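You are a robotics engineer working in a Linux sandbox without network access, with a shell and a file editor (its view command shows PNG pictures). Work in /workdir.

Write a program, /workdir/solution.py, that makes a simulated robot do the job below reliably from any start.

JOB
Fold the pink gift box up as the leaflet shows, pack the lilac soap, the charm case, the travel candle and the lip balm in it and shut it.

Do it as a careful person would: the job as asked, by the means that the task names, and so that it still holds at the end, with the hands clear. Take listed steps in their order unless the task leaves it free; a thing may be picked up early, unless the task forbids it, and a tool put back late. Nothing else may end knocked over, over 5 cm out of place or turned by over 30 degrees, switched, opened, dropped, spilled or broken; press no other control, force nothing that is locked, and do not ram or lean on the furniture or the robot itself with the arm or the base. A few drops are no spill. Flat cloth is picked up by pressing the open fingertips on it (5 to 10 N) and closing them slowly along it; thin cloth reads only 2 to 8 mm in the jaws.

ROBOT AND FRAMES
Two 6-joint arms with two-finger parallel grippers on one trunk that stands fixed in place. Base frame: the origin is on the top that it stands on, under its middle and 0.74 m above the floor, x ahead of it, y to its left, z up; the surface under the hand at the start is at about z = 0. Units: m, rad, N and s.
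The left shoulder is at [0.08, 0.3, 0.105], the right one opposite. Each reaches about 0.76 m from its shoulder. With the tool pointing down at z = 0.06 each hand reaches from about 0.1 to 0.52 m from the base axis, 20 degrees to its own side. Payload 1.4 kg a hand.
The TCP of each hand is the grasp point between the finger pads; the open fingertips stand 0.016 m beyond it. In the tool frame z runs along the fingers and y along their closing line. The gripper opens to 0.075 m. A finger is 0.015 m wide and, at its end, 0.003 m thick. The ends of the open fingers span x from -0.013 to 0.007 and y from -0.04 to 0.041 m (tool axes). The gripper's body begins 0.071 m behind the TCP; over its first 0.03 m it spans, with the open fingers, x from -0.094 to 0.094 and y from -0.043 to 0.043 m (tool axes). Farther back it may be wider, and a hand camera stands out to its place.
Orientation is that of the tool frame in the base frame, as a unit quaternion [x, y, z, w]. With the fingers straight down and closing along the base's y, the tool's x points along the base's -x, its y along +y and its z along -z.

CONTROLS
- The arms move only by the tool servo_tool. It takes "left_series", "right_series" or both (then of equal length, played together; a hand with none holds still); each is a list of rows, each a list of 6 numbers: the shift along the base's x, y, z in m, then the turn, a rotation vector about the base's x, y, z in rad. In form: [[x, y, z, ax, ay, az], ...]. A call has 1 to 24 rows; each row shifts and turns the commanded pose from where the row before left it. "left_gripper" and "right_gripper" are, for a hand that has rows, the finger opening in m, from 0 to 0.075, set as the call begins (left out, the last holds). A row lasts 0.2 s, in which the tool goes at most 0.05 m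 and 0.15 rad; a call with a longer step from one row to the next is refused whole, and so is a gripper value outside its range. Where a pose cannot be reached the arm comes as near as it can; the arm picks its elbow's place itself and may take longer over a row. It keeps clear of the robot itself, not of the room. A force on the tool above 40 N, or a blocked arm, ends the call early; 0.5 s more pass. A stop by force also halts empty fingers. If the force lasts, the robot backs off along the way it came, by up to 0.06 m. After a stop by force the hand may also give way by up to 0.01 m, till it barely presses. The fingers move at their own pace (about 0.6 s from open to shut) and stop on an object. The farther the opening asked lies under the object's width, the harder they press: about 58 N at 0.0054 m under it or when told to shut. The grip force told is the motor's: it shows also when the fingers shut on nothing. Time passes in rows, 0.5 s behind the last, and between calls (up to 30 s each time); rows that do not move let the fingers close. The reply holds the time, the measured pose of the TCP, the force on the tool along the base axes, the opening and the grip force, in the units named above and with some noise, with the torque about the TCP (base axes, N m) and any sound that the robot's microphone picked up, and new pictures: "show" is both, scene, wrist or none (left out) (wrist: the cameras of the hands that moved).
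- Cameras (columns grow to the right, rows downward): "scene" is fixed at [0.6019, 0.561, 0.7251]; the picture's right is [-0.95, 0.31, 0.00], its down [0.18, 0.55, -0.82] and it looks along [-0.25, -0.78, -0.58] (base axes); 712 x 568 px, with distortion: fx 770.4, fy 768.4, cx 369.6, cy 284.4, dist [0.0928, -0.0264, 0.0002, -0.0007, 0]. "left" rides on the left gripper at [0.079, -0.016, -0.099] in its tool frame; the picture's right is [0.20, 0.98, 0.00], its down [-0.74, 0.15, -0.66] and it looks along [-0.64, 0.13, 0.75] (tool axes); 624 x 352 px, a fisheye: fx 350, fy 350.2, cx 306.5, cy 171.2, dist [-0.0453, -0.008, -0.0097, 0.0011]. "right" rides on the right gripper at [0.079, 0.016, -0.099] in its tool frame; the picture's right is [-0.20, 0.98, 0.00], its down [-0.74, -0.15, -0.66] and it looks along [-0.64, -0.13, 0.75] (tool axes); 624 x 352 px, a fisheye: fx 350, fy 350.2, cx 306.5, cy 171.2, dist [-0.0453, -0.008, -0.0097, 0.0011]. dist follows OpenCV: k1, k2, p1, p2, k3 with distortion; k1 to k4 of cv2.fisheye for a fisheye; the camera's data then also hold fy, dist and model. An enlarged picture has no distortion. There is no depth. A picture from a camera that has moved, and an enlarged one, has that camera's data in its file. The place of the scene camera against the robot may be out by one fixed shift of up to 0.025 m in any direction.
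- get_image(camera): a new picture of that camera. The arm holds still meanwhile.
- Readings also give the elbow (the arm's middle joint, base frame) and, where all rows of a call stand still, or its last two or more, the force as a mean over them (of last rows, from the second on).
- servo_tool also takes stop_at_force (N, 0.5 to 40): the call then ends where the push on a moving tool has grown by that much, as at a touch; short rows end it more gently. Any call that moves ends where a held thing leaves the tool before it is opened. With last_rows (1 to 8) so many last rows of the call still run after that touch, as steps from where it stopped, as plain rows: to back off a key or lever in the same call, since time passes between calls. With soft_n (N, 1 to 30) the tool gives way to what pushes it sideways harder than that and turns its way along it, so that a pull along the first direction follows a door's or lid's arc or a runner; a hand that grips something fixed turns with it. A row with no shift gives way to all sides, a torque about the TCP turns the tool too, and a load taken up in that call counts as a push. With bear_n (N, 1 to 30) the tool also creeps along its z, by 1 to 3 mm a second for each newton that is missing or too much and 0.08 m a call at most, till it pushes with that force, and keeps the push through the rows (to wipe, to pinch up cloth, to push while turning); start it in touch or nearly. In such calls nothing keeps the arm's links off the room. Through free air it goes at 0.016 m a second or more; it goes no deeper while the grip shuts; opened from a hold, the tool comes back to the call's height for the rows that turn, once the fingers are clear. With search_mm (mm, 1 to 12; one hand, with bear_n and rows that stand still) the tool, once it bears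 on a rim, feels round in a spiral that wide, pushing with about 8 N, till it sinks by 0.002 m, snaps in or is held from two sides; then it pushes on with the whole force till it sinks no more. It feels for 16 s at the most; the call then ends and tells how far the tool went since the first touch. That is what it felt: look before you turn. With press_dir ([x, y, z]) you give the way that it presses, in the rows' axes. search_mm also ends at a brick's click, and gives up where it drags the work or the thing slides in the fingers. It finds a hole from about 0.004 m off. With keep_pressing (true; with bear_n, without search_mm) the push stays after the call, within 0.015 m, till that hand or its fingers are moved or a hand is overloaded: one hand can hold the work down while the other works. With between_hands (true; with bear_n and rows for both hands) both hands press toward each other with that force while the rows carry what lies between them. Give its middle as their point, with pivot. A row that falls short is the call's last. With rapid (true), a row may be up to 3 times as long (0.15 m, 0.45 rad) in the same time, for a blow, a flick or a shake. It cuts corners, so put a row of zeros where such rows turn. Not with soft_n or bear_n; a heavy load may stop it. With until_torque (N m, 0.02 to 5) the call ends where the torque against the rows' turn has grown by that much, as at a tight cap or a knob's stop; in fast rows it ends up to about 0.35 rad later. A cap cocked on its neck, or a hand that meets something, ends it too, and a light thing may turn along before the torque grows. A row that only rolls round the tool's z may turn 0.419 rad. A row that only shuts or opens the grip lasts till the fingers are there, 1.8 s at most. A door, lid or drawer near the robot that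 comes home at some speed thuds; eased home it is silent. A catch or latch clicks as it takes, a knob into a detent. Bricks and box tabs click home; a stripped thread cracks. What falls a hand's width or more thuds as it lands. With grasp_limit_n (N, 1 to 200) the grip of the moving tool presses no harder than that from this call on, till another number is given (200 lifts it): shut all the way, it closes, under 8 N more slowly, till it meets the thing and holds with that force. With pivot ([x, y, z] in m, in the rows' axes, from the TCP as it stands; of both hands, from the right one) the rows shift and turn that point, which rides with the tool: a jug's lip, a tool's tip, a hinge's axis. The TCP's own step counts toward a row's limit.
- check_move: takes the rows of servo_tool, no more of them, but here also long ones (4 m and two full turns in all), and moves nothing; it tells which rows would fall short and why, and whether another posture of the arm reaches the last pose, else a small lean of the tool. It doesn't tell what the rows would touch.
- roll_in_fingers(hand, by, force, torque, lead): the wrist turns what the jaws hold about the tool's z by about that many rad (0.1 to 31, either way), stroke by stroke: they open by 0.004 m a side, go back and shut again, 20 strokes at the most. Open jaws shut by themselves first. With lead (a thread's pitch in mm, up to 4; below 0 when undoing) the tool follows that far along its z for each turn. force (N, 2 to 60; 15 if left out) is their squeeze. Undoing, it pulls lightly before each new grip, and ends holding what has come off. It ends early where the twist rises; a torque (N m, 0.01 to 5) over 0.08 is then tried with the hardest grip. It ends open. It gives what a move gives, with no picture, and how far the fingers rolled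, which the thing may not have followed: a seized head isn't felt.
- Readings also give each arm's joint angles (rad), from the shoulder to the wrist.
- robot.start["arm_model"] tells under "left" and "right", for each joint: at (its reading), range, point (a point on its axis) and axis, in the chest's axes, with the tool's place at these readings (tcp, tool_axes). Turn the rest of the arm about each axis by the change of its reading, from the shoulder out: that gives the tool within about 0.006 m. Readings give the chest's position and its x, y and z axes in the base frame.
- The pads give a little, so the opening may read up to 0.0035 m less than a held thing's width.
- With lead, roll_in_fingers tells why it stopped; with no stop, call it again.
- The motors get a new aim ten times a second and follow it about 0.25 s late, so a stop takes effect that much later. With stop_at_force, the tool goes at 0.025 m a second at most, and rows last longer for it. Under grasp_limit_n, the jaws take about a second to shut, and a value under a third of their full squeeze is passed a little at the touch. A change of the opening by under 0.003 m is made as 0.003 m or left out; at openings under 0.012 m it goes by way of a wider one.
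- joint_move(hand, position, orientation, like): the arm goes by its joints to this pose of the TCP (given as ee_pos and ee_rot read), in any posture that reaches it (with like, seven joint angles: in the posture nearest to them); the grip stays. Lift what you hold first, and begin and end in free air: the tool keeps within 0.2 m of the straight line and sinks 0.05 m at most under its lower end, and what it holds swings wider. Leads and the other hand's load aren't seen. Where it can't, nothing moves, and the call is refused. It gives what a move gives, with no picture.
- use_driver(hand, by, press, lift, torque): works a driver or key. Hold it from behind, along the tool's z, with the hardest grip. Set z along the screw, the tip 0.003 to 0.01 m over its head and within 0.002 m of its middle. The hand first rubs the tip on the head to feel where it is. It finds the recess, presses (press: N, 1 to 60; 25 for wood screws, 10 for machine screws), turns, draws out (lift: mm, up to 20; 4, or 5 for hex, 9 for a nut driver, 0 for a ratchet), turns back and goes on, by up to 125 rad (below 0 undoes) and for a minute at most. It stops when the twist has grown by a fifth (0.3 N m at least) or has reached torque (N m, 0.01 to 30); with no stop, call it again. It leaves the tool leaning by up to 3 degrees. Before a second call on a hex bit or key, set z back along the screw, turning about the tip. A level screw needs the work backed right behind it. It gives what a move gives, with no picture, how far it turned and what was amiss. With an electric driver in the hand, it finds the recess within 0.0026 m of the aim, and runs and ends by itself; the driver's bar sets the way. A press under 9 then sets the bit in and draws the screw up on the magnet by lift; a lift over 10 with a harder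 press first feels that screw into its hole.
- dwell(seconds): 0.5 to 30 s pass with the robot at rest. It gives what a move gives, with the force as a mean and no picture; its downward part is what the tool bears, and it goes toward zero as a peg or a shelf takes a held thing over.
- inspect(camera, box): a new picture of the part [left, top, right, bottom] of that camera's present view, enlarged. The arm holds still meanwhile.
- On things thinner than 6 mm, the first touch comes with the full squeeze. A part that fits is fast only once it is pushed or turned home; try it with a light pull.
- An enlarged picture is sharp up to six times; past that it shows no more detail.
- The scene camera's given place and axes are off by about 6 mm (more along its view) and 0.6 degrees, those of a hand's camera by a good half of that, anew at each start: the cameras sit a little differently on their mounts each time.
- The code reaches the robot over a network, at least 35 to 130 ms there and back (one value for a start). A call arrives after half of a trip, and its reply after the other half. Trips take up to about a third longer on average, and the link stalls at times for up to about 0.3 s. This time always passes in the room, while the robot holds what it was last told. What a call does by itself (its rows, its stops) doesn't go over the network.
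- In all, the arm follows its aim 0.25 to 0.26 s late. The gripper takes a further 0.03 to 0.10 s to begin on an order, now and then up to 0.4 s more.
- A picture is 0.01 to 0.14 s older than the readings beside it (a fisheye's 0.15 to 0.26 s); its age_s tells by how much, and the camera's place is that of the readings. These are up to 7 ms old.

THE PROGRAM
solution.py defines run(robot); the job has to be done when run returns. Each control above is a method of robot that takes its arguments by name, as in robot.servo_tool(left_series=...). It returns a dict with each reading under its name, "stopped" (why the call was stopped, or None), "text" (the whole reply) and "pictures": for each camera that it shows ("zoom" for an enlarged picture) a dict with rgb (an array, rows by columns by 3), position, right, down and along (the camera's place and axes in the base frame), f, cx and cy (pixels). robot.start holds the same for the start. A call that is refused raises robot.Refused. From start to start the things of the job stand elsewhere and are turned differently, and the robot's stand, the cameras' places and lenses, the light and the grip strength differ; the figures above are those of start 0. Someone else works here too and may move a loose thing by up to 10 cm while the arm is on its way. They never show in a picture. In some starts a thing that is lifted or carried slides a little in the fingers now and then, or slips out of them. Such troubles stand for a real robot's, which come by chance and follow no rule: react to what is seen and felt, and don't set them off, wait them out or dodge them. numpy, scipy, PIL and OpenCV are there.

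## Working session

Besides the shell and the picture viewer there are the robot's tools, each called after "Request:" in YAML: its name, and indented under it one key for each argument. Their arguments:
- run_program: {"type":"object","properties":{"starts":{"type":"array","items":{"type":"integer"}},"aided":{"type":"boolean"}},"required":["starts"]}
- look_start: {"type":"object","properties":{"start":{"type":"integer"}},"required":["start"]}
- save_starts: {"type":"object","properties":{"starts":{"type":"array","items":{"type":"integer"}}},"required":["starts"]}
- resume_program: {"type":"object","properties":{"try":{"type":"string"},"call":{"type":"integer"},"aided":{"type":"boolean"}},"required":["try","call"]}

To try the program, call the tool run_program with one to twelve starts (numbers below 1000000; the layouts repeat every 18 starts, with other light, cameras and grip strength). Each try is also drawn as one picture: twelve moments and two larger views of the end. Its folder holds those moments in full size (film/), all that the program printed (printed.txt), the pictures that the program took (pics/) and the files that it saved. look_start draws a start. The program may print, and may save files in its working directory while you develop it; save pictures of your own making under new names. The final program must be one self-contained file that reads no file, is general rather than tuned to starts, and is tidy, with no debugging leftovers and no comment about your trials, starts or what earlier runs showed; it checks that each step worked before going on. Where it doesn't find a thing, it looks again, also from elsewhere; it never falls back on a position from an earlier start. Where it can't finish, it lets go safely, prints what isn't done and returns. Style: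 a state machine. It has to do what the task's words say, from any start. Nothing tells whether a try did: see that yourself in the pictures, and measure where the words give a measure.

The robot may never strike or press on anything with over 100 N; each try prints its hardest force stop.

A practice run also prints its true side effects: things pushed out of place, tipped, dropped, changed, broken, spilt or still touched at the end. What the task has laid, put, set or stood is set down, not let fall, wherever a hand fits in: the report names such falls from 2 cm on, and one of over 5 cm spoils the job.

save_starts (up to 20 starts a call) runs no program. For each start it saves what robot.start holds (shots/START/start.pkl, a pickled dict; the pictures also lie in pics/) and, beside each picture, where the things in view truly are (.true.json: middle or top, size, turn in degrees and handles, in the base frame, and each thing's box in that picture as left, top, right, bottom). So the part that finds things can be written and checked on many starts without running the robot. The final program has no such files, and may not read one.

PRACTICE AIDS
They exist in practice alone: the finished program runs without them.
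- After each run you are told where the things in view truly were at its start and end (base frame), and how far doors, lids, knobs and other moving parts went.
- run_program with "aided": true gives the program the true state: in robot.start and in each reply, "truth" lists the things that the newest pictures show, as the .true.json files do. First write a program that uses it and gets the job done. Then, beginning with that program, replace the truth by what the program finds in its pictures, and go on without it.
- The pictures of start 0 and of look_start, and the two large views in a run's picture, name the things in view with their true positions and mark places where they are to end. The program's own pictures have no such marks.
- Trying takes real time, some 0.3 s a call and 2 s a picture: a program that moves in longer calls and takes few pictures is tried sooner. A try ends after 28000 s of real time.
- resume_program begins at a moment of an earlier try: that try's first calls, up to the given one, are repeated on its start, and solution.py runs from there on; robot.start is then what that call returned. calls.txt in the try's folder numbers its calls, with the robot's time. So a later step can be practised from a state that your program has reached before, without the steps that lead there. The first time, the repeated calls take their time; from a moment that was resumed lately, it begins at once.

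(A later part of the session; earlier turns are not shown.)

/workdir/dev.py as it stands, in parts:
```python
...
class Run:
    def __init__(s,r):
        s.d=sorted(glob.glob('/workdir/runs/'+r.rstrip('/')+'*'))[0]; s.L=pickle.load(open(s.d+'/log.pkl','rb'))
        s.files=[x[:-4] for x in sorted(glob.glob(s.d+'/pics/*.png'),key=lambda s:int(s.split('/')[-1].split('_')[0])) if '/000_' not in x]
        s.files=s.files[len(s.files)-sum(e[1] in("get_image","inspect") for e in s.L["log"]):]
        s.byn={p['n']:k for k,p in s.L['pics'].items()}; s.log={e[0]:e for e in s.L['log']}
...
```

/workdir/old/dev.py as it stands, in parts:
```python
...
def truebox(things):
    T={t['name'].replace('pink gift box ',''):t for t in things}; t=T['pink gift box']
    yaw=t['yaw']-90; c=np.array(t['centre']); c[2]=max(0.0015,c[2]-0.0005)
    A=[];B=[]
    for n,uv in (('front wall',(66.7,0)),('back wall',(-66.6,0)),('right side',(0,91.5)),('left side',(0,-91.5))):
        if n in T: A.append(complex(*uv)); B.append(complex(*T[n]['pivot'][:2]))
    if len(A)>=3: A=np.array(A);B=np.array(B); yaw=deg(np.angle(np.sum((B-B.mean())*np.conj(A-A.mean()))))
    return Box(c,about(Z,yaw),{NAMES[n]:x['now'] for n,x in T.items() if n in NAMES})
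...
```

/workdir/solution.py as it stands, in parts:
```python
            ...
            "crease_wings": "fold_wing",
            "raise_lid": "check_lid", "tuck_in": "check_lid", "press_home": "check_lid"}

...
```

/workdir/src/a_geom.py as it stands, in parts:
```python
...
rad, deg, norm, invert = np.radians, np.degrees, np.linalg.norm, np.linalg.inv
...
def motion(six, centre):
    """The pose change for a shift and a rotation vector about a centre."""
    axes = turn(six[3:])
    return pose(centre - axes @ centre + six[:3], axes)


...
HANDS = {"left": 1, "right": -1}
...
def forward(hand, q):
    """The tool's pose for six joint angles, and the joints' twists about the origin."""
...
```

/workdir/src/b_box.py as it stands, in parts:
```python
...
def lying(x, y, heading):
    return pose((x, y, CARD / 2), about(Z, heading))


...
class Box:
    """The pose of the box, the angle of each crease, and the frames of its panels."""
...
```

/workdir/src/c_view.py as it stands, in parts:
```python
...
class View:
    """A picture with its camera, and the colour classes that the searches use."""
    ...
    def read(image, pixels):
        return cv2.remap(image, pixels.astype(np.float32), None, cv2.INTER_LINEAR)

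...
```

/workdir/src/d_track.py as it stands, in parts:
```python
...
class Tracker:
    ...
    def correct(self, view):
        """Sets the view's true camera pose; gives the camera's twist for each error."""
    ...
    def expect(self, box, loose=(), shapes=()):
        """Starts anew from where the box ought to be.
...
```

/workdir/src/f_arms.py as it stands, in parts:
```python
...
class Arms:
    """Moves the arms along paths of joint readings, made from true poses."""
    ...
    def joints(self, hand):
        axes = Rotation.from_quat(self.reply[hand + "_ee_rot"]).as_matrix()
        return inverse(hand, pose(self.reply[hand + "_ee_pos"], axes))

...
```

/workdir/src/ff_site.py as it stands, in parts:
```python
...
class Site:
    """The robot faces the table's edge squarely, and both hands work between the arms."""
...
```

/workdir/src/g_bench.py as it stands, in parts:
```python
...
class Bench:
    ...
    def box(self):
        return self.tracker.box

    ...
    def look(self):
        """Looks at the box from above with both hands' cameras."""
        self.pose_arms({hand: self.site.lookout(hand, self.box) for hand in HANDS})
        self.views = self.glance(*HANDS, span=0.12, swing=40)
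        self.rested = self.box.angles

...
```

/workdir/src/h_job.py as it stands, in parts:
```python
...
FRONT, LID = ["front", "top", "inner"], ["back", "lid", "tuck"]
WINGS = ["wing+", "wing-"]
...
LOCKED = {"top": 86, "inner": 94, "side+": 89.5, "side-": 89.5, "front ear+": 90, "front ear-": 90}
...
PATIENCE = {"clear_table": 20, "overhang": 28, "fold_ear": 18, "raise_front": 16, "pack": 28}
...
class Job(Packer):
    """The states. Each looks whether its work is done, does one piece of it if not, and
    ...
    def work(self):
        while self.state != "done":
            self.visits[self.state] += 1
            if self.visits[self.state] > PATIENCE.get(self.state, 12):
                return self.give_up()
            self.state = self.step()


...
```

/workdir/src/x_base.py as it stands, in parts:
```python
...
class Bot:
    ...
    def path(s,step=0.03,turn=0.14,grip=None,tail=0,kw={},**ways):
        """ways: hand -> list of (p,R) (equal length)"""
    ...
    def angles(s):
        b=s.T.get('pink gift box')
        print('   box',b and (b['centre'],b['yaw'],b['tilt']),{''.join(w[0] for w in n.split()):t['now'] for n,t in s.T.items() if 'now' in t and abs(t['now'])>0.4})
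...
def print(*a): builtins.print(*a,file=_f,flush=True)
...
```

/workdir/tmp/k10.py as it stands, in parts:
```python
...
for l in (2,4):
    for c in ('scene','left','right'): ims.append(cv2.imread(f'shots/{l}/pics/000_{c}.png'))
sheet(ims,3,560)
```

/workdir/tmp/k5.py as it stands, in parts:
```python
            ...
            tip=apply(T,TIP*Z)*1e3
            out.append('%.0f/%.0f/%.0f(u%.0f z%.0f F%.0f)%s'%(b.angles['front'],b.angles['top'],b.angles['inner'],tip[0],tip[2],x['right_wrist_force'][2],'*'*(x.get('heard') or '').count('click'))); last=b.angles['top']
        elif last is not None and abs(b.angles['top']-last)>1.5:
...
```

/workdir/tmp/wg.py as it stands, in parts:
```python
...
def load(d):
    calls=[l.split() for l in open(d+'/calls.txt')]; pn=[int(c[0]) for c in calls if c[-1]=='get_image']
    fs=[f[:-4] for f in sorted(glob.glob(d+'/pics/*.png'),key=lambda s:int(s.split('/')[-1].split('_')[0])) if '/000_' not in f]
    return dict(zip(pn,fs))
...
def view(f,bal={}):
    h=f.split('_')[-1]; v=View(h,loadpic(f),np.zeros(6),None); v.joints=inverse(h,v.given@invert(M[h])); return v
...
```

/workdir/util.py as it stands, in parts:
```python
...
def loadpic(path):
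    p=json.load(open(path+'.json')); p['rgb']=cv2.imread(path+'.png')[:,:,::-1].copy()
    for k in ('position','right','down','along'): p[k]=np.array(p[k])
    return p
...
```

View /workdir/tmp/a.png

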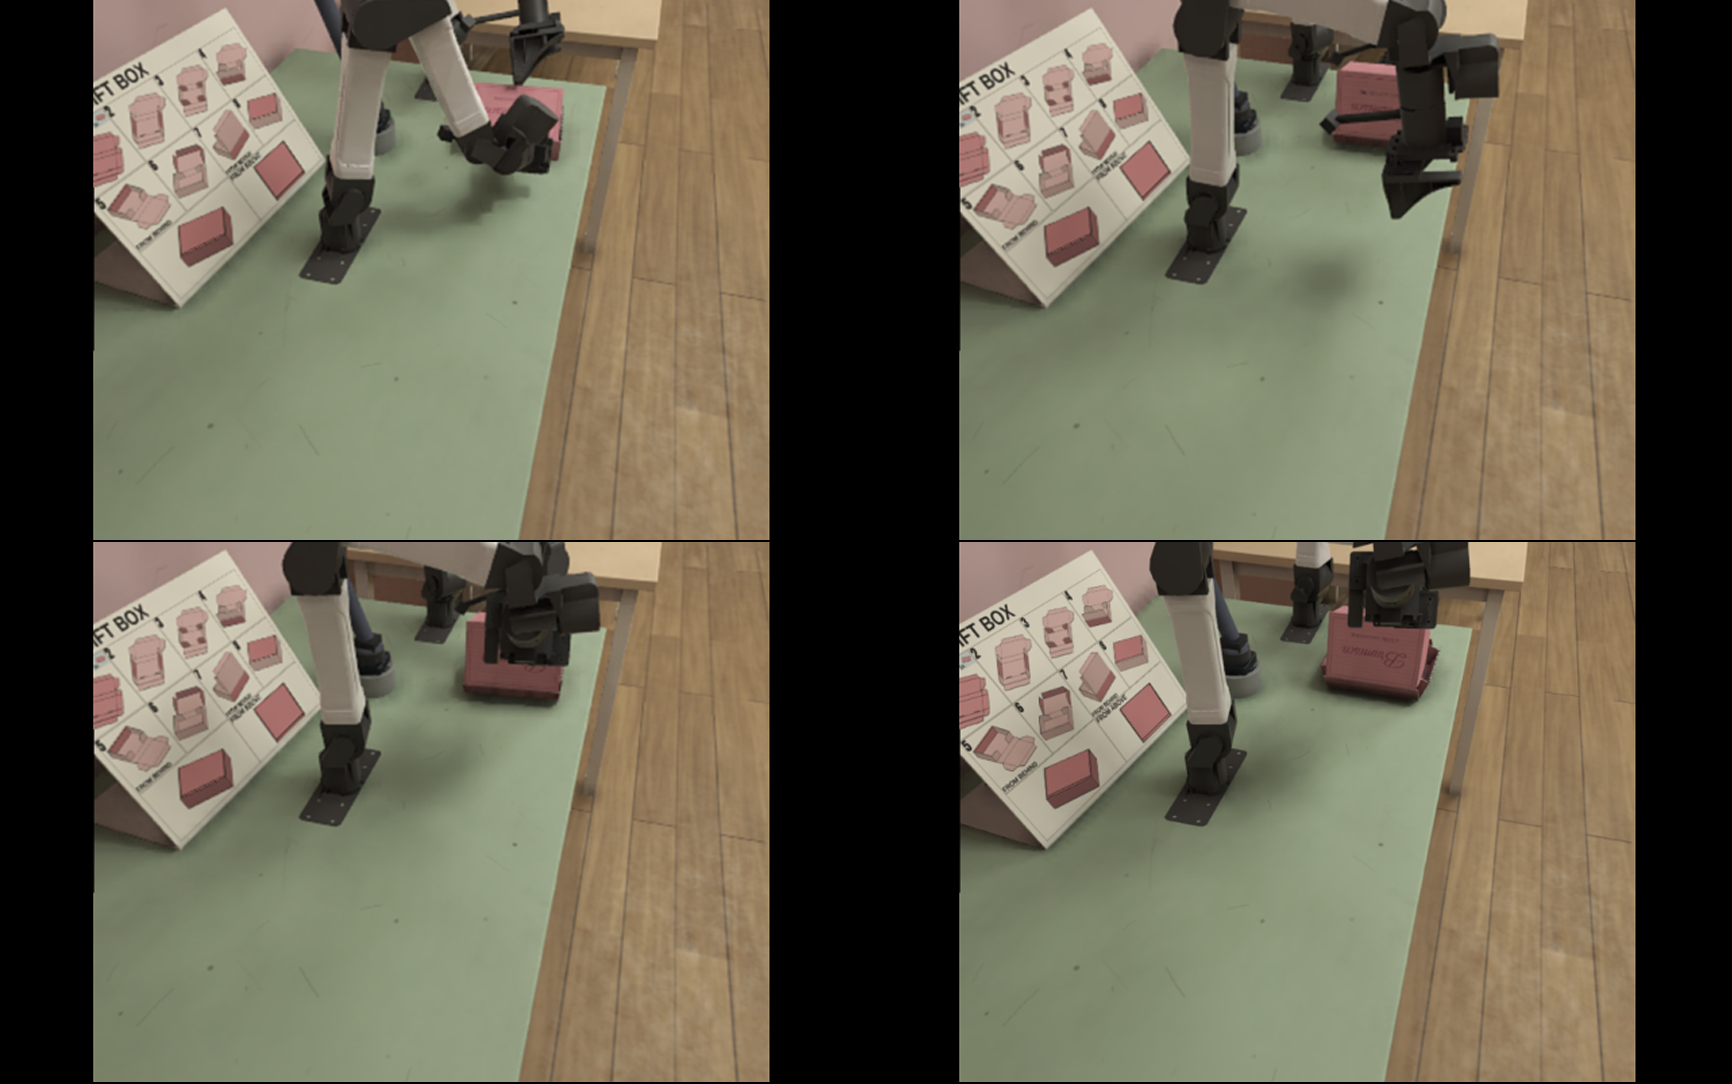

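```bash
cd /workdir; cat dry.py; cat src/d_track.py; cat tmp/tk.py
```

```text
# kinematic dry run of solution.py (dev build): [SEED=n TH=0.015] python3 dry.py LAYOUT [edge] [v]
import sys,os,numpy as np; sys.path.insert(0,'/workdir'); from util import load,truth
os.chdir('/workdir/tmp'); G={}; exec(compile(open('/workdir/solution.py').read(),'/workdir/solution.py','exec'),G); globals().update({k:v for k,v in G.items() if k[0]!='_'})
exec(open('/workdir/guard.py').read())
st=int(sys.argv[1]); CORNER=st if st in(2,4) else None; TH=float(os.environ.get('TH',0.012)); ROWS=[]
class Fake:
    Refused=KeyError; hook=None
    def __init__(s):
        s.start=load(st); s.start['truth']=list(TR.values()); s.t=0; s.w={h:.075 for h in HANDS}
        r=Mirror(s).reflect(s.start) if st==2 else s.start
        s.T={h:pose(r[h+'_ee_pos'],Rotation.from_quat(r[h+'_ee_rot']).as_matrix()) for h in HANDS}
    def rep(s):
        r=dict(stopped=None,text='clock',clock=s.t,heard='click')
        for h in HANDS: r.update({h+'_ee_pos':s.T[h][:3,3],h+'_ee_rot':Rotation.from_matrix(s.T[h][:3,:3]).as_quat(),h+'_grip_width':max(s.w[h],.008),h+'_wrist_force':[0,0,0]})
        return r
    def dwell(s,seconds): s.t+=seconds; return s.rep()
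    def get_image(s,camera): return dict(pictures=s.start['pictures'])
    def inspect(s,**k): return {}
    def servo_tool(s,**k):
        n=max(len(k.get(h+'_series',())) for h in HANDS); mv=[h for h in HANDS if h+'_series' in k]
        f=sys._getframe(); where=[]
        while f: where.insert(0,f.f_code.co_name); f=f.f_back
        where=tuple(w for w in dict.fromkeys(where) if w not in('<module>','run','work','step','call','play','servo_tool','cc','<lambda>','trial'))
        for i in range(n):
            for h in mv:
                s.w[h]=k.get(h+'_gripper',s.w[h]); row=np.array(k[h+'_series'][i]); assert norm(row[:3])<=.05 and norm(row[3:])<=.15,row
                s.T[h]=motion(row,s.T[h][:3,3])@s.T[h]
            ROWS.append((where,dict(s.T),G['JOB'].box,mv))
        s.t+=.6+.2*n; return s.rep()
TR=truth(st)
if st==2: TR={t['name']:t for t in mirtruth(TR.values())}
TB=truebox(TR.values()); EDGE=EDGEC[st] if CORNER else float(sys.argv[2]) if len(sys.argv)>2 else 0.42
if 'lilac soap' not in TR: TR['lilac soap']=dict(name='lilac soap',centre=[.2,-.2,.013],yaw=30)
G['open_side']=lambda v:CORNER and 'right'
G['Bench'].glance=lambda s,*h,**k:setattr(s,'box_seen',True) or []; Dev.zoom=Dev.note=Dev.snap=lambda s,*a,**k:None; Tracker.observe=lambda s,*a:1; Tracker.locate=lambda s,v:s.expect(TB); G['Job'].lid_angle=lambda s:58; G['Job'].gifts_show=lambda s,v:False
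y0=TB.centre[1]; bare=((CELLS[...,0]<EDGE)&(abs(CELLS[...,1]-y0)<0.65)).astype(np.uint8)
if CORNER:
    a,b=LEAF[st][:2]; bare=((CELLS@Corner.outward<EDGE)&(CELLS@vec(-.707,.707,0)<.25)&(((CELLS-a)@np.cross(Z,unit(b-a))<0)|(((CELLS-b)@unit(b-a)>.03)&(CELLS@Corner.outward>-.47)))).astype(np.uint8)
G['bare_table']=lambda v:bare
def ng(s,v,names,in_box=False): s.gifts.update({n:pose((*TR[n]['centre'][:2],0),about(Z,TR[n]['yaw']+90)) for n in names if not in_box}); s.gifts.update(PUT)
PUT={}; SPOTS=[]; _c=Dev.carry
def cc(s,n,*a): _c(s,n,*a); PUT[n]=s.gifts[n]; SPOTS.append(PUT[n][:3,3])
Dev.carry=cc
Dev.note_gifts=ng; Dev.check_load=lambda s:None; Dev.sight=lambda s,h,n,p,t:p
_l=Arms.lower; Arms.lower=lambda s,h,t:_l(s,h,t)*0
if 'SEED' in os.environ:
    ti=Tracker.__init__
    def init(s):
        ti(s); g=np.random.default_rng(int(os.environ['SEED']))
        for k in (0,18): s.errors[k:k+6]=rad(g.normal(size=6)*vec(.6,.5,1.2,2.8,1.8,3.2))
    Tracker.__init__=init
def judge(rows,every=1):
    W={}; last=None
    for where,T,box,mv in rows[::-every]:
        for k,d in margins({h:inverse(h,t) for h,t in T.items()},box if box is not last and where[0]!='survey' else None,CORNER,mv,'slide_on' in where).items():
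            w=W.setdefault(where,{}); w[k]=min(w.get(k,9),d)
        last=box
    return dict(list(W.items())[::-1])
def report(W):
    for where,w in W.items():
        bad={k:round(d*1e3) for k,d in w.items() if d<(0.001 if k.endswith('slack') or k in('box foot','box mast') else TH)}
        if bad: print('/'.join(where[:1]+where[1:][-2:]),' '.join('%s=%d,'%x for x in bad.items()))
if not os.environ.get('LIB'):
    BX=[]; _g=Bench.guide
    def guide(s,*goals,**k): BX.extend((s.state,plain(b)) for a,c in zip((s.box,*goals),goals) for b in a.stages(c)); _g(s,*goals,**k)
    Bench.guide=guide
    F=Fake(); G['run'](F); pickle.dump(BX+[('gift',p) for p in SPOTS],open('boxes%d.pkl'%st,'wb')); report(judge(ROWS)); pickle.dump([(w,T,plain(b),m) for w,T,b,m in ROWS],open('rows%d.pkl'%st,'wb'))
    L=open('out.txt').readlines()
    if 'v' in sys.argv: print(' '.join(l.split()[1] for l in L if l[:2]=='=='),*[l for l in L if '. put' in l])
    print(''.join(l for l in dict.fromkeys(L) if l[:4] in('!! T','!! C','== E') or 'Error' in l),end='')
# ---------------------------------------------------------------- tracking

def six(shift, angle):
    return np.r_[[shift] * 3, [rad(angle)] * 3]


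class Tracker:
    """A Kalman filter over the box's state and the errors of the arms and cameras.

    Each arm has offsets of its joints, of its foot and of its camera's mount. Each picture has
    a small error of its own as well.
    """

    SLOTS = {"left": slice(0, 18), "right": slice(18, 36), "scene": slice(36, 42)}
    PICTURE, PLACE, FOLDS = slice(42, 48), slice(48, 54), slice(54, 68)

    def __init__(self):
        arm = np.r_[rad(vec(0.7, 1, 2, 2, 2, 3)), six(0.002, 0.3), six(0.002, 0.25)]
        self.errors = np.zeros(48)
        self.spread = np.diag(np.r_[arm, arm, six(0.012, 0.5), np.ones(26)] ** 2)
        self.box, self.loose, self.shapes, self.locked = Box(lying(0.25, 0, 0)), set(), [], {}

    def foot(self, hand):
        return motion(self.errors[self.SLOTS[hand]][6:12], shoulder(hand))

    def tool(self, hand, joints):
        """Where the tool truly is at these joint readings."""
        return self.foot(hand) @ forward(hand, joints + self.errors[self.SLOTS[hand]][:6])[0]

    def joints(self, hand, tool):
        """The joint readings at which the tool truly has this pose."""
        return inverse(hand, invert(self.foot(hand)) @ tool) - self.errors[self.SLOTS[hand]][:6]

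    def correct(self, view):
        """Sets the view's true camera pose; gives the camera's twist for each error."""
        slot, columns = self.SLOTS[view.name], np.zeros((6, 48))
        errors = self.errors[slot]
        if view.name == "scene":
            view.camera = motion(errors, view.given[:3, 3]) @ view.given
            columns[:, slot] = twists(np.eye(3), view.eye)
        else:
            hand, tool = view.name, self.tool(view.name, view.joints)
            mount = invert(forward(hand, view.joints)[0]) @ view.given
            view.camera = tool @ motion(errors[12:], HAND_CAMERA) @ mount
            columns[:, slot] = np.hstack([forward(hand, view.joints + errors[:6])[1],
                                          twists(np.eye(3), shoulder(hand)),
                                          twists(tool[:3, :3], view.eye)])
        columns[:, self.PICTURE] = twists(np.eye(3), view.eye)
        view.camera = motion(self.errors[self.PICTURE], view.eye) @ view.camera
        return columns

    def forget(self, slot, deviations):
        self.spread[slot, :] = self.spread[:, slot] = 0
        self.spread[slot, slot] = np.diag(np.square(deviations))

    def expect(self, box, loose=(), shapes=()):
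        """Starts anew from where the box ought to be.

        The `loose` creases are in doubt, and the box may have any of the `shapes` instead.
        """
        self.box, self.loose = box.folded(self.locked), self.loose | set(loose)
        self.shapes += shapes
        self.forget(self.PLACE, vec(0.03, 0.03, 0.0004, 0.004, 0.004, 0.3))
        self.forget(self.FOLDS, rad([
            15 if name in self.loose else 5 if angle > 5 and name not in self.locked else 0.7
            for name, angle in box.angles.items()]))

    def locate(self, views):
        """Looks for the box all over the table."""
        boxes = [self.search(views, self.box.placed(lying(0.25, 0, heading)), 0.42, 45)
                 for heading in (0, 90, 180, 270)]
        self.expect(max(boxes, key=lambda box: sum(view.agreement(view.probes(box, 0.014))
                                                   for view in views)))

    def observe(self, views, span, swing):
        """Finds the box in pictures; gives the best share of its edges that one of them shows."""
        seen = max((self.search(views, self.box.folded(shape), span, swing)
                    for shape in [{}, *self.shapes]), key=lambda box: self.score(views, box))
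        for name in [name for name in CREASES if name in self.loose]:
            seen = self.sweep(views, seen, name)
        self.box, self.loose, self.shapes = seen.placed(self.box.place), set(), []
        if norm(difference(self.box.place, seen.place) * six(1, 8)) > 0.06:
            self.expect(seen)
        return max([self.fit(view, self.search([view], self.box.placed(seen.place), 0.035, 8))
                    for view in views])

    @staticmethod
    def search(views, box, span, swing):
        """The box, slid by up to `span` and turned by up to `swing` to where it agrees best."""
        for gap, angle in ((0.018, 8), (0.009, 3), (0.004, 1.5)):
            shifts = np.arange(-np.ceil(span / gap), np.ceil(span / gap) + 1) * gap
            shifts = np.stack(np.meshgrid(shifts, shifts, 0), -1).reshape(-1, 3)
            probes = [view.probes(box, gap)[:, ::round(gap / 0.0045)] for view in views]
            ways, best = norm(shifts, axis=1), []
            for k in np.arange(-np.ceil(swing / angle), np.ceil(swing / angle) + 1):
                turned = motion(np.r_[ORIGIN, rad(k * angle) * Z], box.corners().mean(0))
                scores = sum(view.agreement(apply(turned, pairs) + shifts[:, None, None])
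                             for view, pairs in zip(views, probes))
                scores = scores - 20 * ways - (ways / span) ** 2 - 0.01 * abs(k) * angle
                best.append((scores.max(), pose(shifts[scores.argmax()]) @ turned))
            box = box.placed(max(best, key=lambda b: b[0])[1] @ box.place)
            span, swing = 1.3 * gap, 1.3 * angle
        return box

    @staticmethod
    def score(views, box):
        return sum(view.agreement(view.probes(box, 0.003)) + len(view.match_rim(box, 3)[0])
                   for view in views)

    def sweep(self, views, box, name):
        """The box with one crease at the angle at which it agrees best."""
        return max([box] + [box.folded({name: angle}) for angle in range(0, 101, 5)],
                   key=lambda trial: self.score(views, trial)
                   - 0.15 * abs(trial.angles[name] - box.angles[name]))

    def shift_state(self, box, errors, change):
        self.errors = errors + change[:48]
        self.box = Box(motion(change[self.PLACE], box.centre) @ box.place,
                       zip(CREASES, list(box.angles.values()) + deg(change[self.FOLDS])))

    def fit(self, view, seen):
        """Fits the box's edges to a picture, from where it was seen; gives the share found."""
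        self.forget(self.PICTURE, six(0.0012, 0.25))
        box, errors, change = self.box, self.errors, np.zeros(68)
        self.box, change[self.PLACE] = seen, difference(box.place, seen.place)
        prior = weight = invert(self.spread)
        for reach in (18, 12, 8, 5, 4, 3):
            columns = self.correct(view)
            match = view.match_rim(self.box, reach)
            if len(match[0]) < 25:
                self.box, self.errors = box, errors
                self.correct(view)
                return 0.0
            miss, slope = view.rim_error(self.box, match)
            points, axes = np.moveaxis([self.box.hinge(name) for name in CREASES], 1, 0)
            creases = np.hstack([np.cross(points, axes), axes]).T
            rows = np.hstack([-slope @ columns, slope @ twists(np.eye(3), self.box.centre),
                              slope @ creases * RIM_HANGS[match[0]]])
            miss = miss - rows @ change
            for _ in range(5):
                trust = 1 / (1 + ((miss + rows @ change) * 4 / reach) ** 2) / (reach / 3) ** 2
                weight = prior + rows.T @ (rows * trust[:, None])
                change = np.linalg.solve(weight, -rows.T @ (trust * miss))
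            self.shift_state(box, errors, change)
        self.correct(view)
        self.errors[self.PICTURE] = 0
        self.spread = invert(weight)
        return len(match[0]) / len(match[4])


import sys; sys.path.insert(0,'/workdir')
from dev import *
def lidang(box,view):
    tuck = np.clip(box.angles["tuck"], 42, 65)
    edge = np.linspace((-0.267, -0.05, -CARD / 2), (-0.267, 0.05, -CARD / 2), 25)
    def contrast(lid):
        frame = box.folded({"back": 91, "lid": lid - 3, "tuck": tuck}).frames["tuck"]
        flap, beyond = view.read(view.light, view.project(apply(frame, np.array([edge + 0.002 * X, edge - 0.002 * X]))))
        return np.sum((flap - beyond) / (flap + beyond + 20))
    lid = max(np.arange(45, 71, 0.5), key=contrast); return lid,round(float(contrast(lid)),1)
for r in sys.argv[1:]:
  for d in sorted(glob.glob('/workdir/runs/'+r+'*')):
    try: R=Run(d.split('/')[-1])
    except Exception: continue
    ls=[l for l in R.L['looks'] if l['state'] in('tuck_in','raise_lid') and len(l['pics'])==1 and R.L['pics'][l['pics'][0]]['cam']=='left'][:2]
    for l in ls:
        T=Box(*l['true']); e=lambda b:((invert(T.place)@b.place)[:2,3]*1e3).round().astype(int).tolist()
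        t,vs,q=replay(R,l,[{"lid": a} for a in range(49,65,3)]); a=(e(t.box),round(q,2),lidang(t.box,vs[0]))
        t=Tracker(); t.errors=l['errors'].copy(); t.spread=l['spread'].copy(); t.box=Box(*l['guess']); v=R.view(l['n']); t.correct(v)
        g=lidang(t.box,v)
        t.box=t.box.folded({'lid':g[0]})
        q=t.fit(v,t.box)
        print(d[-11:].replace('start',''),'true lid %.0f'%T.angles['lid'],'guess',e(Box(*l['guess'])),g,'| old',*a,'| new',e(t.box),round(q,2),lidang(t.box,v))
```

```bash
cd /workdir; cat > tmp/rp.py <<'EOF'
import sys; sys.path.insert(0,'/workdir/tmp')
from wg import *
import wg, dev
s=sys.argv[1]; d=glob.glob('/workdir/runs/*_start'+s)[-1]
P=load(d); ns=sorted(P)
class End(Exception): pass
class Fake:
    Refused=KeyError
    def __init__(f):
        f.start={'pictures':{'scene':loadpic(d+'/pics/000_scene')}}; f.k=0; f.w={h:.075 for h in HANDS}
        f.T={h:forward(h,view(d+'/pics/000_'+h).joints)[0] for h in HANDS}
    def rep(f):
        r=dict(stopped=None,text='',heard='click click')
        for h in HANDS: r.update({h+'_ee_pos':f.T[h][:3,3],h+'_ee_rot':Rotation.from_matrix(f.T[h][:3,:3]).as_quat(),h+'_grip_width':max(f.w[h],.008),h+'_wrist_force':[0,0,0]})
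        return r
    def dwell(f,seconds): return f.rep()
    def servo_tool(f,**k):
        for h in HANDS:
            if h+'_series' in k:
                f.w[h]=k.get(h+'_gripper',f.w[h])
                for row in k[h+'_series']: f.T[h]=motion(np.array(row),f.T[h][:3,3])@f.T[h]
        return f.rep()
F=Fake(); J=Job(F,Site()); LOG=[]
def picture(self,camera):
    for skip in range(8):
        if F.k+skip>=len(ns): raise End
        n=ns[F.k+skip]; f=P[n]
        if not f.endswith(camera): continue
        q=view(f).joints if camera in HANDS else None
        if q is None or abs(q-self.arms.joints(camera)).max()<0.12: break
    else: print('lost at',ns[F.k],self.state); raise End
    if skip: print('skip',skip,n,self.state)
    F.k+=skip+1; F.n=n
    v=View(camera,loadpic(f),q,self.balance.get(camera)); self.balance[camera]=v.balance; self.tracker.correct(v); F.v=v; return v
Job.picture=picture; Job.check_load=lambda s:None
_l=Arms.lower; Arms.lower=lambda s,h,t:_l(s,h,t)*0
_la=Job.lid_angle
def la(self):
    b=self.box; t0=copy.deepcopy(self.tracker); lid=_la(self)
    print(s,F.n,'lid',lid,'shift',((invert(b.place)@self.box.place)[:2,3]*1e3).round(1),'tuck %.0f'%b.angles['tuck'],{k:round(self.box.angles[k]) for k in LID},'errL',deg(self.tracker.errors[:6]).round(1),flush=True)
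    LOG.append(('lid',F.n,t0,copy.deepcopy(self.tracker),lid)); return lid
Job.lid_angle=la
_cl=Job.check_lid
def cl(self):
    print('   after',F.n,{k:round(self.box.angles[k]) for k in LID+WINGS},((invert(self.site.closing)@self.box.place)[:2,3]*1e3).round(),round(self.box.heading),flush=True)
    LOG.append(('after',F.n,copy.deepcopy(self.tracker))); return _cl(self)
Job.check_lid=cl
try: J.work()
except End: print(s,'end',J.state,F.n)
LOG.append(('end',F.n,copy.deepcopy(J.tracker)))
pickle.dump([[ (x.errors,x.spread,x.box.place,dict(x.box.angles)) if isinstance(x,Tracker) else x for x in l] for l in LOG],open('/workdir/tmp/rp%s.pkl'%s,'wb'))
EOF
nproc; time timeout 300 python3 tmp/rp.py 115
```

```text
2
lost at 360 fold_tuck
115 end fold_tuck 347
real	0m27.651s
user	0m26.692s
sys	0m0.516s
```

```bash
cd /workdir; sed -n 335,400p src/h_job.py; awk '$1>=325 && $1<=372 {printf "%s%s ", $1, ($4=="get_image"?"P":"")}' runs/085_start115/calls.txt
```

```text
        if not 0.006 < self.arms.width("left") < 0.012:
            raise Trouble("the inner wall does not come down")
        self.hold_side(89, 0)
        pinch(0, 0.008, 0, squeeze=3)
        return "lock_front"

    def hold_side(self, angle, torque):
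        tool = on(self.box.folded({"side-": angle}), self.grips["right"])
        self.arms.play({"right": [self.arms.solve("right", tool, -12 * Z,
                                                  torque * self.box.place[:3, 0])]}, may_slip=True)

    def lock_front(self):
        """While the left hand pinches the wall, the right presses on it until the tabs click."""
        spot = fingertip(vec(0.0545, -0.072, 0.045),
                         tool_axes(vec(0.25, 0.25, -1), about(Z, 160) @ X))
        if "right" in self.grips:
            self.release("right", 0.024)
            self.rise("right", height=0.025)
        self.arms.travel({"right": pose(0.018 * Z) @ self.box.place @ spot}, {"right": 0}, 0.045, 1)
        self.tracker.expect(self.box.folded({**LOCKED, "front": 90, "top": 68, "inner": 112}))
        self.glance("right")
        tool, way = self.box.place @ spot, 0.12 * self.box.place[:3, 0] - Z
        self.arms.settle({"right": pose(0.012 * Z) @ tool})

        def press(force):
            self.arms.play({"right": [self.arms.solve("right", tool, force * way)]},
                           pace=0.012, rest=1, may_slip=True)
            if (self.arms.tool("right") - tool)[2, 3] < -0.018:
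                raise Trouble("the finger is not on the wall")

        # Should the finger skid off the wall, the left hand keeps its hold for the next press.
        with suppress(Trouble):
            for force in (3, 12, 20, 25):
                press(force)
            # The pads hold the inner wall back, so they let go of it while it is being pressed.
            self.arms.play({"left": [self.arms.joints("left")]}, {"left": 0.0135}, rest=4,
                           may_slip=True)
            self.arms.grip({"left": 0.02 if self.arms.clicks else 0})
            press(29)
            press(0)
        self.rise("right", height=0.06)
        if not self.arms.clicks and self.visits["lock_front"] % 4:
            self.arms.play({"left": [self.arms.aim["left"]]}, {"left": 0}, may_slip=True, squeeze=3)
            return "lock_front"
        self.release("left", 0.03 if self.arms.clicks else 0.05)
        self.tracker.expect(self.box.folded(LOCKED),
                            shapes=[] if self.arms.clicks else FRONT_SHAPES)
        self.look()
        return "check_front"

    def check_front(self):
        if self.box.angles["front"] < 78 or not self.arms.clicks:
            self.arms.clicks = 0
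            return "raise_front"
        self.tracker.locked = FRONT_SHAPES[-1]
        return "fold_ear" if self.slack_ears() else "fold_tuck"

    def fold_tuck(self):
        """One hand tips the box by its front, so that the other can grip the lid's flap."""
        if self.box.angles["tuck"] > 30 and self.box.angles["back"] > 9:
            return "fold_wing"
        if self.shift_box(self.site.tipping, WALL_GRIPS):
            return "fold_tuck"
        (holder, wall), (hand, edge) = self.site.tuck_grips.items()
        flat = self.box.placed(self.site.tipping)
        self.take(holder, wall)
325 326 327 328 329 330 331P 332P 333 334 335 336 337 338 339 340 341 342 343 344 345 346P 347P 348 349 350 351 352 353 354 355 356 357 358 359 360P 361P 362 363 364 365 366 367 368 369 370 371 372 
```

```bash
cd /workdir; python3 - <<'EOF'
s=open('tmp/rp.py').read()
s=s.replace("""try: J.work()
except End: print(s,'end',J.state,F.n)
""","""def stop(self): raise End
Job.fold_tuck=stop
try: J.work()
except End: print(s,'end',J.state,F.n)
k=[i for i in range(1,len(ns)-1) if P[ns[i]].endswith('right') and ns[i]-ns[i-1]>1 and ns[i+1]-ns[i] in (11,12) and P[ns[i+1]].endswith('left') and ns[i+2]-ns[i+1]>10 and ns[i]>450][0]
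t=J.tracker; t.locked={**LOCKED,'front':89.3}; J.grips={}
pairs=[(a,b) for a,b in zip(ns[:k],ns[1:k]) if b==a+1][-4:]
for a,b in pairs:
    t.expect(Box(lying(0.27,0.085,95),{**LOCKED,'front':89.3,'back':16,'tuck':42,'back ear+':86,'back ear-':86,'wing+':88,'wing-':88}))
    F.k=ns.index(a); J.look()
J.state='raise_lid'; F.k=k; PATIENCE['raise_lid']=5
try: J.work()
except End: print(s,'end',J.state,F.n)
""")
open('tmp/rp.py','w').write(s)
EOF
(OMP_NUM_THREADS=1 timeout 100 python3 tmp/rp.py 115 > tmp/o1 2>&1 &  OMP_NUM_THREADS=1 timeout 100 python3 tmp/rp.py 116 > tmp/o2 2>&1; wait); cat tmp/o1 tmp/o2
```

```text
115 end fold_tuck 289
115 554 lid 57.5 shift [-0.4 -0.8] tuck 42 {'back': 91, 'lid': 54, 'tuck': 43} errL [-0.8 -0.2  0.3 -3.5  0.7  0.1]
   after 573 {'back': 49, 'lid': 46, 'tuck': 61, 'wing+': 89, 'wing-': 89} [-1.  0.] 96
115 590 lid 64.0 shift [-1.6 -2.2] tuck 63 {'back': 90, 'lid': 62, 'tuck': 63} errL [-0.8 -0.3  0.3 -3.5  0.6  0.1]
   after 610 {'back': 49, 'lid': 45, 'tuck': 74, 'wing+': 91, 'wing-': 91} [ 6. -1.] 95
115 627 lid 63.0 shift [-1.5 -1.1] tuck 77 {'back': 90, 'lid': 61, 'tuck': 77} errL [-0.8 -0.3  0.4 -3.6  0.6  0.1]
   after 647 {'back': 50, 'lid': 46, 'tuck': 75, 'wing+': 98, 'wing-': 92} [35. -9.] 92
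115 663 lid 60.5 shift [ 2.8 -1.8] tuck 82 {'back': 89, 'lid': 60, 'tuck': 81} errL [-0.8 -0.3  0.4 -3.6  0.6  0.1]
   after 683 {'back': 51, 'lid': 41, 'tuck': 62, 'wing+': 108, 'wing-': 89} [44. -5.] 93
115 699 lid 61.5 shift [0.3 0.7] tuck 72 {'back': 89, 'lid': 61, 'tuck': 80} errL [-0.8 -0.3  0.5 -3.7  0.6  0. ]
   after 719 {'back': 49, 'lid': 46, 'tuck': 77, 'wing+': 117, 'wing-': 91} [44. -2.] 94
Not done: the box is not shut. Stopped at 'raise lid' (no progress). Gifts not packed: lilac soap, charm case, travel candle, lip balm.
lost at 27 clear_table
116 end clear_table 19
116 545 lid 55.5 shift [ 1.  -3.3] tuck 41 {'back': 89, 'lid': 54, 'tuck': 43} errL [ 0.3 -0.1  0.3 -0.7 -2.7  1.2]
   after 564 {'back': 84, 'lid': 88, 'tuck': 93, 'wing+': 88, 'wing-': 91} [1. 2.] 94
   after 576 {'back': 84, 'lid': 88, 'tuck': 101, 'wing+': 91, 'wing-': 93} [1. 3.] 94
```

```bash
cd /workdir; cat > tmp/tk2.py <<'EOF'
import sys; sys.path.insert(0,'/workdir')
from dev import *
for d in sorted(glob.glob('/workdir/runs/0[678]*')):
    if not os.path.exists(d+'/log.pkl') or int(d.split('/')[-1][:3])<60: continue
    try: L=pickle.load(open(d+'/log.pkl','rb'))
    except Exception: continue
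    o=[]; b=None; last=0
    for e in L['log']:
        w=[x[0] for x in e[3].get('where',())]
        if ('tuck_in' in w or 'press_home' in w) and e[3].get('truth'):
            try: b=truebox(e[3]['truth'],b)
            except Exception: continue
            if b is None: continue
            s='%.0f/%.0f/%.0f'%tuple(b.angles[k] for k in LID)
            if e[0]-last>14: o.append('|')
            last=e[0]
            if not o or o[-1]!=s: o.append(s)
    if o: print(d.split('/')[-1].replace('start',''),' '.join(o[:34]))
EOF
python3 tmp/tk2.py; for r in 071 072 073 074 075 076 077 078; do f=$(ls -d runs/${r}_* | head -1); echo $r $(grep -h -A1 -E "\(66, 80|\(68, 10|radius = |-0.2323 - |vec\(-0.25" $f/solution.py | tr -s ' ' | grep -E "66, 80|68, 10|radius = |0.25" | head -4 | cut -c1-120); done
```

```text
065_12 | 87/61/56 87/62/54 84/71/70 83/69/102 84/72/113 86/80/114 86/82/91 88/94/85 87/95/85
068_1 | 87/63/57 86/64/55 84/72/72 84/70/103 84/74/108 86/82/110 86/83/91 88/95/84 87/95/84
068_11 | 87/60/61 87/60/60 84/70/70 83/68/100 84/72/108 85/80/107 86/81/91 88/94/85 87/95/84
068_13 | 88/59/57 88/60/56 84/71/72 84/70/102 84/73/108 86/80/110 86/82/91 89/94/85 88/95/84 88/96/84
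068_3 | 87/62/54 87/63/54 84/71/66 84/70/99 84/74/108 86/80/107 86/82/91 87/94/86 87/94/85
068_5 | 90/63/53 90/64/51 89/68/70 85/69/104 85/74/110 86/83/111 86/84/91 88/95/85 88/95/84
069_0 | 89/58/57 89/59/56 85/68/73 85/66/108 85/70/114 85/79/115 86/80/91 63/41/91 63/41/60 61/41/60 49/41/60 | 84/73/60 84/73/61 84/68/81 84/65/110 84/70/113 85/77/116 64/42/116 63/42/116 63/42/64 62/42/64 49/42/64 48/42/64 49/42/64 | 82/66/66 83/68/92 83/66/118 84/70/121 85/76/121 66/43/121 66/43/68
069_10 | 88/61/57 87/62/57 84/72/72 84/70/106 84/74/112 86/82/112 86/83/91 88/95/85
069_12 | 89/59/56 89/60/53 85/68/69 85/66/104 85/72/109 86/80/111 86/81/91 88/94/86 87/94/85 87/95/85
069_14 | 89/61/58 89/61/56 89/64/74 89/62/106 89/66/111 90/74/111 66/38/111 63/38/111 62/38/111 49/38/111 49/38/59 50/38/59 | 83/67/60 84/65/65 86/65/86 85/63/114 85/67/115 85/76/116 64/41/116 64/41/65 62/40/65 49/40/65 | 83/69/65 84/67/68 84/64/88 82/64/111 62/40/111 60/40/111 58/40/111 49/40/111 49/40/65
069_15 | 87/63/58 84/72/72 84/70/103 84/73/110 86/80/110 85/80/91 88/94/86 87/94/85 87/95/85
069_16 | 86/62/71 86/63/70 85/64/84 86/60/108 86/65/111 86/73/110 63/37/110 48/36/110 48/36/59 | 83/65/59 82/64/60 84/69/80 84/66/107 85/71/112 85/79/111 63/41/111 62/41/111 48/40/111 48/40/63 | 85/66/62 86/55/62 89/54/62 85/52/62 84/52/62 83/53/66 83/53/63 65/45/63 48/40/63 | 84/67/62 86/41/62
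069_17 | 87/62/56 87/63/54 84/71/72 84/70/107 84/73/114 85/75/111 63/40/111 62/40/111 49/40/111 49/40/60 | 83/69/65 83/68/84 83/67/112 84/70/116 85/78/118 64/42/118 64/42/65 63/42/65 49/41/65 | 83/67/66 83/67/67 83/67/87 83/66/113 83/70/116 85/77/118 62/42/118 62/42/67 49/42/67 | 82/66/68 83/67/88
069_6 | 87/61/56 87/62/56 87/69/74 87/66/109 87/71/114 88/79/114 65/41/114 65/41/61 64/41/61 49/40/61 48/40/61 49/40/61 | 84/71/62 84/72/61 85/68/83 85/65/111 85/70/114 85/78/113 66/42/113 65/42/65 49/42/65 48/42/65 49/42/65 | 82/66/65 83/65/67 84/66/87 84/64/113 84/70/114 85/76/115 66/43/115 66/43/66
069_7 | 90/54/61 90/55/60 83/68/71 83/65/99 83/70/103 85/77/106 64/40/106 63/40/106 60/40/106 49/39/106 49/39/55 | 82/66/64 83/65/64 84/69/87 84/66/114 84/71/117 85/77/118 65/41/118 65/41/64 49/40/64 | 82/65/64 82/64/65 84/66/88 84/64/114 84/69/117 85/77/118 66/43/118 66/43/67 65/43/67 49/41/67 |
070_6 | 85/66/57 85/74/68 85/74/95 86/77/100 86/83/99 86/85/99 86/86/90 86/87/90 87/88/90 87/92/88
071_39 | 87/63/58 84/74/65 84/74/92 85/77/95 86/82/98 86/84/98 86/86/91 86/86/90 87/89/89 87/90/88 87/91/88 87/93/85
071_41 | 86/66/57 86/66/56 84/74/65 84/74/91 85/78/95 86/83/95 86/85/95 86/86/91 86/86/90 86/88/90 87/91/88 87/93/85
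071_43 | 87/64/56 84/75/66 85/74/93 85/78/97 86/83/99 86/85/98 86/86/90 86/87/90 86/88/90 87/91/88 87/93/84
071_45 | 88/59/59 88/60/59 84/72/68 84/72/94 85/75/97 86/81/99 86/83/100 86/85/91 86/87/90 87/92/88 87/93/85
071_47 | 83/70/52 85/78/64 85/79/78 85/79/80 85/79/77 88/87/35 89/86/33 89/87/28 88/69/35 86/70/37 51/50/37
071_49 | 88/58/61 88/59/61 84/71/71 84/70/94 84/74/97 85/79/97 86/81/100 86/84/91 86/85/91 87/90/89 87/93/85
071_5 | 85/70/54 84/70/53 84/74/65 84/74/96 85/78/99 86/84/99 86/85/99 86/86/90 86/87/90 86/88/90 87/91/88 88/93/84 87/93/84
072_33 | 87/61/53 87/62/52 84/74/64 84/71/92 84/72/96 85/77/101 86/83/99 86/86/92 86/87/90 87/89/89 87/92/88 87/93/85
072_37 | 88/62/52 88/62/51 84/74/65 84/72/102 84/72/106 85/77/109 85/80/106 86/80/113 86/87/101 88/88/90 87/89/90 87/93/85
072_44 | 87/60/57 88/59/58 89/66/75 89/62/110 89/63/112 90/58/66 90/62/58 78/59/69 57/67/91 48/72/91 47/72/92 62/49/59 | 90/57/59 89/59/59 86/68/78 86/66/109 86/67/110 86/74/112 87/78/104 87/77/116 87/84/108 88/86/92 88/87/91 89/91/89 88/92/88 89/92/88 88/92/88 89/92/88 87/92/88 88/92/88
072_47 | 87/60/58 86/61/58 84/72/72 84/70/105 84/69/108 84/74/114 85/76/108 86/80/118 86/84/112 88/86/92 88/89/90 88/91/88 87/91/88 88/91/88 87/91/88 87/93/85
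072_52 | 89/58/56 84/71/66 84/68/96 84/70/101 85/75/105 86/81/94 86/84/93 86/86/91 86/86/90 86/87/90 87/92/88 87/93/85
072_57 | 88/61/53 88/61/52 84/74/63 84/72/92 84/72/94 85/77/98 86/84/94 86/84/91 86/85/91 86/87/90 86/88/90 87/91/88 87/93/85
072_60 | 88/59/55 88/60/54 84/71/66 84/70/101 84/70/104 85/76/106 86/83/98 86/85/97 86/86/91 86/86/90 87/88/90 87/93/87 86/93/87 87/93/87 86/93/87 87/93/84
072_66 | 89/59/49 90/59/46 86/70/63 84/71/97 | 65/35/46 50/36/46 44/29/40 | 88/50/42 84/53/49 84/54/52 82/54/74 81/54/88 81/55/98 82/57/114 61/37/114 60/37/114 59/37/68 58/37/68 50/37/68 46/32/58
072_68 | 87/60/57 86/70/74 86/67/108 86/67/110 86/74/110 86/79/106 86/76/119 86/83/112 87/81/107 90/79/106 90/83/101 86/83/91 87/83/91 86/83/91 87/83/91 87/93/86
073_72 | 88/65/58 84/72/67 84/72/94 85/75/98 86/80/99 86/82/100 86/85/91 86/87/90 87/88/90 87/92/87 86/92/87 87/92/87 87/93/85
073_73 | 88/62/59 88/63/59 84/74/68 84/74/93 85/77/98 86/82/100 86/84/100 86/88/90 87/90/89 87/91/88 87/93/87 87/93/85
073_75 | 86/65/56 86/66/56 85/75/68 85/75/95 85/78/100 86/83/101 86/84/101 86/86/91 86/87/90 86/88/90 87/91/88 87/93/85
073_77 | 85/66/56 85/66/55 85/75/65 84/74/93 85/79/98 86/84/98 86/85/99 86/86/91 86/87/90 87/88/90 87/91/88 87/93/85
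073_79 | 89/59/59 89/60/59 84/73/69 84/73/94 85/75/99 86/80/100 86/81/99 86/84/91 86/87/90 87/89/89 87/92/87 87/93/87 87/93/84
073_81 | 88/57/60 88/58/60 85/71/72 85/70/98 85/74/102 86/80/102 86/81/104 86/84/91 86/86/90 86/88/90 87/91/88 87/92/88 87/93/85
073_84 | 89/61/56 89/62/54 86/70/69 85/70/97 | 86/72/55 85/73/69 85/72/98 85/76/101 86/80/103 86/82/103 86/84/91 86/85/91 86/86/90 87/90/89 87/91/88 87/93/86
074_28 | 88/59/55 88/59/54 84/72/65 84/72/92 84/74/95 86/81/96 86/83/91 86/84/91 87/90/89 87/93/85
076_38 | 90/61/46 90/61/44 88/75/57 87/79/72 86/80/71 86/80/70 91/84/41 91/86/27 88/68/36 87/68/37 86/69/38 51/49/38
076_92 | 90/62/48 89/74/59 88/75/89 88/77/95 86/84/96 86/85/92 86/85/91 86/86/90 87/91/88
077_10 | 88/62/59 88/62/58 84/73/67 84/72/89 85/76/95 86/81/96 86/82/97 86/86/91 87/89/89 87/92/87 87/93/87 87/93/85
077_17 | 88/63/58 88/64/58 85/74/68 84/73/97 85/77/101 86/83/102 86/84/102 86/86/90 87/88/90 87/89/90 87/92/87 87/93/84
077_20 | 89/66/54 88/74/64 87/73/94 87/74/104 87/81/104 87/81/103 86/84/91 86/86/91 86/86/90 87/91/88 86/91/88 87/91/88 86/91/88 86/93/85
077_22 | 86/71/64 86/71/66 88/70/77 87/65/112 86/64/119 86/56/60 84/49/61 75/47/67 73/45/67 73/46/66 71/48/68 70/47/70 68/41/60 68/42/60 49/39/60 | 89/68/63 89/68/66 90/69/79 89/66/113 89/67/119 88/58/67 86/47/64 79/43/69 78/40/68 78/40/69 75/44/69 72/43/63 69/42/63 51/39/63 | 89/64/66 89/64/68
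077_38 | 88/70/52 88/77/59 85/77/88 85/79/98 86/85/100 86/85/96 86/86/91 86/86/90 87/88/90 87/91/88 87/93/85
077_40 | 37/114/38 15/79/38 16/77/38 18/76/38 18/75/38 18/72/38 18/71/38 18/70/38 18/65/38 17/65/38 | 84/74/38 86/83/41 86/88/38 87/90/26 87/90/17 86/86/28 87/89/28 87/89/27 87/89/24 87/90/15 84/72/28 83/69/28 86/81/29 86/83/29 86/85/29 87/91/1 83/74/20 83/73/20
077_54 | 88/62/58 87/70/74 87/69/100 87/72/104 87/78/105 87/80/106 87/84/92 87/86/92 86/88/90 87/91/88 87/92/88 87/93/85
077_56 | 88/72/50 88/72/52 89/75/57 85/78/84 85/79/93 86/85/94 86/85/92 86/86/91 87/91/88 86/91/88 87/91/88 88/93/85
077_58 | 90/67/53 90/66/54 90/72/63 90/71/96 90/71/108 89/67/103 81/54/103 75/51/114 75/48/114 75/48/115 74/50/118 74/50/121 66/45/68 50/40/68 | 90/66/68 90/67/69 90/66/84 87/64/117 87/65/122 87/58/70 84/48/70 77/44/80 76/42/80 76/42/79 74/44/79 67/42/69 66/42/69 51/40/69 | 89/68/72 90/67/74 90/66/85
077_74 | 90/69/52 90/68/54 90/74/62 86/77/93 85/78/102 86/84/102 86/85/91 86/86/90 87/89/89 87/91/88 88/93/84
077_94 | 84/73/64 84/72/67 86/71/76 85/66/111 84/66/117 86/57/59 82/51/59 75/47/65 73/45/65 70/49/65 64/46/59 49/39/59 | 89/68/61 89/68/62 90/69/78 90/68/114 89/63/120 88/57/64 84/48/63 76/45/67 75/43/67 75/43/66 70/48/66 68/42/63 51/40/63 | 89/67/66 89/67/68 90/67/82 89/65/116 89/65/120 89/57/67
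078_22 | 91/55/40 | 91/58/40 89/64/54 90/73/63 90/72/96 90/72/108 89/66/105 84/49/72 78/45/62 77/43/60 76/43/61 73/47/61 72/46/63 68/43/56 51/40/56 | 90/60/55 87/69/59 87/69/60 89/71/75 89/69/108 89/70/114 88/60/78 85/48/61 78/44/65 76/42/64 76/42/65 73/46/65 72/45/67 69/43/60 68/42/60 51/40/60
078_58 | 91/57/40 89/63/56 90/63/56 90/72/67 90/71/99 89/71/111 88/66/102 82/51/58 74/50/60 73/48/58 72/48/59 68/52/59 68/51/62 67/42/56 49/38/56 | 90/59/56 87/66/61 88/65/64 90/66/81 90/63/113 90/64/120 89/56/64 86/47/63 78/44/66 78/41/66 77/41/67 75/44/67 74/43/69 69/41/62 50/38/62 | 90/60/62
078_64 | 91/53/42 86/64/57 85/65/57 84/74/67 84/74/98 85/77/102 86/83/103 86/84/104 86/86/90 86/87/90 87/91/88 87/93/85
078_71 | 91/56/43 87/64/59 87/65/59 84/74/70 84/73/96 85/76/101 86/81/101 86/83/103 86/86/90 86/88/90 87/90/89 87/92/88 87/92/87 86/92/87 87/92/87 86/92/87 87/92/87 86/93/85 87/93/85
078_78 | 91/54/42 88/62/60 86/72/70 86/71/97 86/75/100 86/81/100 86/81/101 86/87/90 87/88/90 87/89/89 87/92/88 87/93/85
081_58 | 91/57/40 89/64/52 89/64/53 89/73/61 89/74/90 88/76/95 88/82/94 87/84/93 86/86/91 86/86/90 86/87/90 87/91/88
071 return self.poke("left", apply(frame, vec(-0.2523, 0, -CARD / 2 - gap)), pitch, for step in ((66, 80, 45, 4), (68, 104, 40, 5.5), (74, 104, 40, 5.5), (81, 102, 45, 5)):
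072 return self.poke("left", apply(frame, vec(-0.2543, 0, -CARD / 2 - gap)), pitch,
073 return self.poke("left", apply(frame, vec(-0.2533, 0, -CARD / 2 - gap)), pitch, (66, 80, 45, 4), (68, 104, 40, 5.7), (74, 104, 40, 5.7), (81, 102, 45, 5))]
074 miss, radius = difference(box.place, place), 0.23 return self.poke("left", apply(frame, vec(-0.2533, 0, -CARD / 2 - gap)), pitch, (66, 80, 45, 4), (68, 104, 40, 5.7), (74, 104, 40, 5.7), (81, 102, 45, 5))]
075 miss, radius = difference(box.place, place), 0.23 return self.poke("left", apply(frame, vec(-0.2533, 0, -CARD / 2 - gap)), pitch, (66, 80, 45, 4), (68, 104, 40, 5.7), (74, 104, 40, 5.7), (81, 102, 45, 5))]
076 miss, radius = difference(box.place, place), 0.23 return self.poke("left", apply(frame, vec(-0.2533, 0, -CARD / 2 - gap)), pitch, (66, 80, 45, 4), (68, 104, 40, 5.7), (74, 104, 40, 5.7), (81, 102, 45, 5))]
077 miss, radius = difference(box.place, place), 0.23 return self.poke("left", apply(frame, vec(-0.2533, 0, -CARD / 2 - gap)), pitch, (66, 80, 45, 4), (68, 104, 40, 5.7), (74, 104, 40, 5.7), (81, 102, 45, 5))]
078 miss, radius = difference(box.place, place), 0.23 return self.poke("left", apply(frame, vec(-0.2533, 0, -CARD / 2 - gap)), pitch, (66, 80, 45, 4), (68, 104, 40, 5.7), (74, 104, 40, 5.7), (81, 102, 45, 5))]
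```

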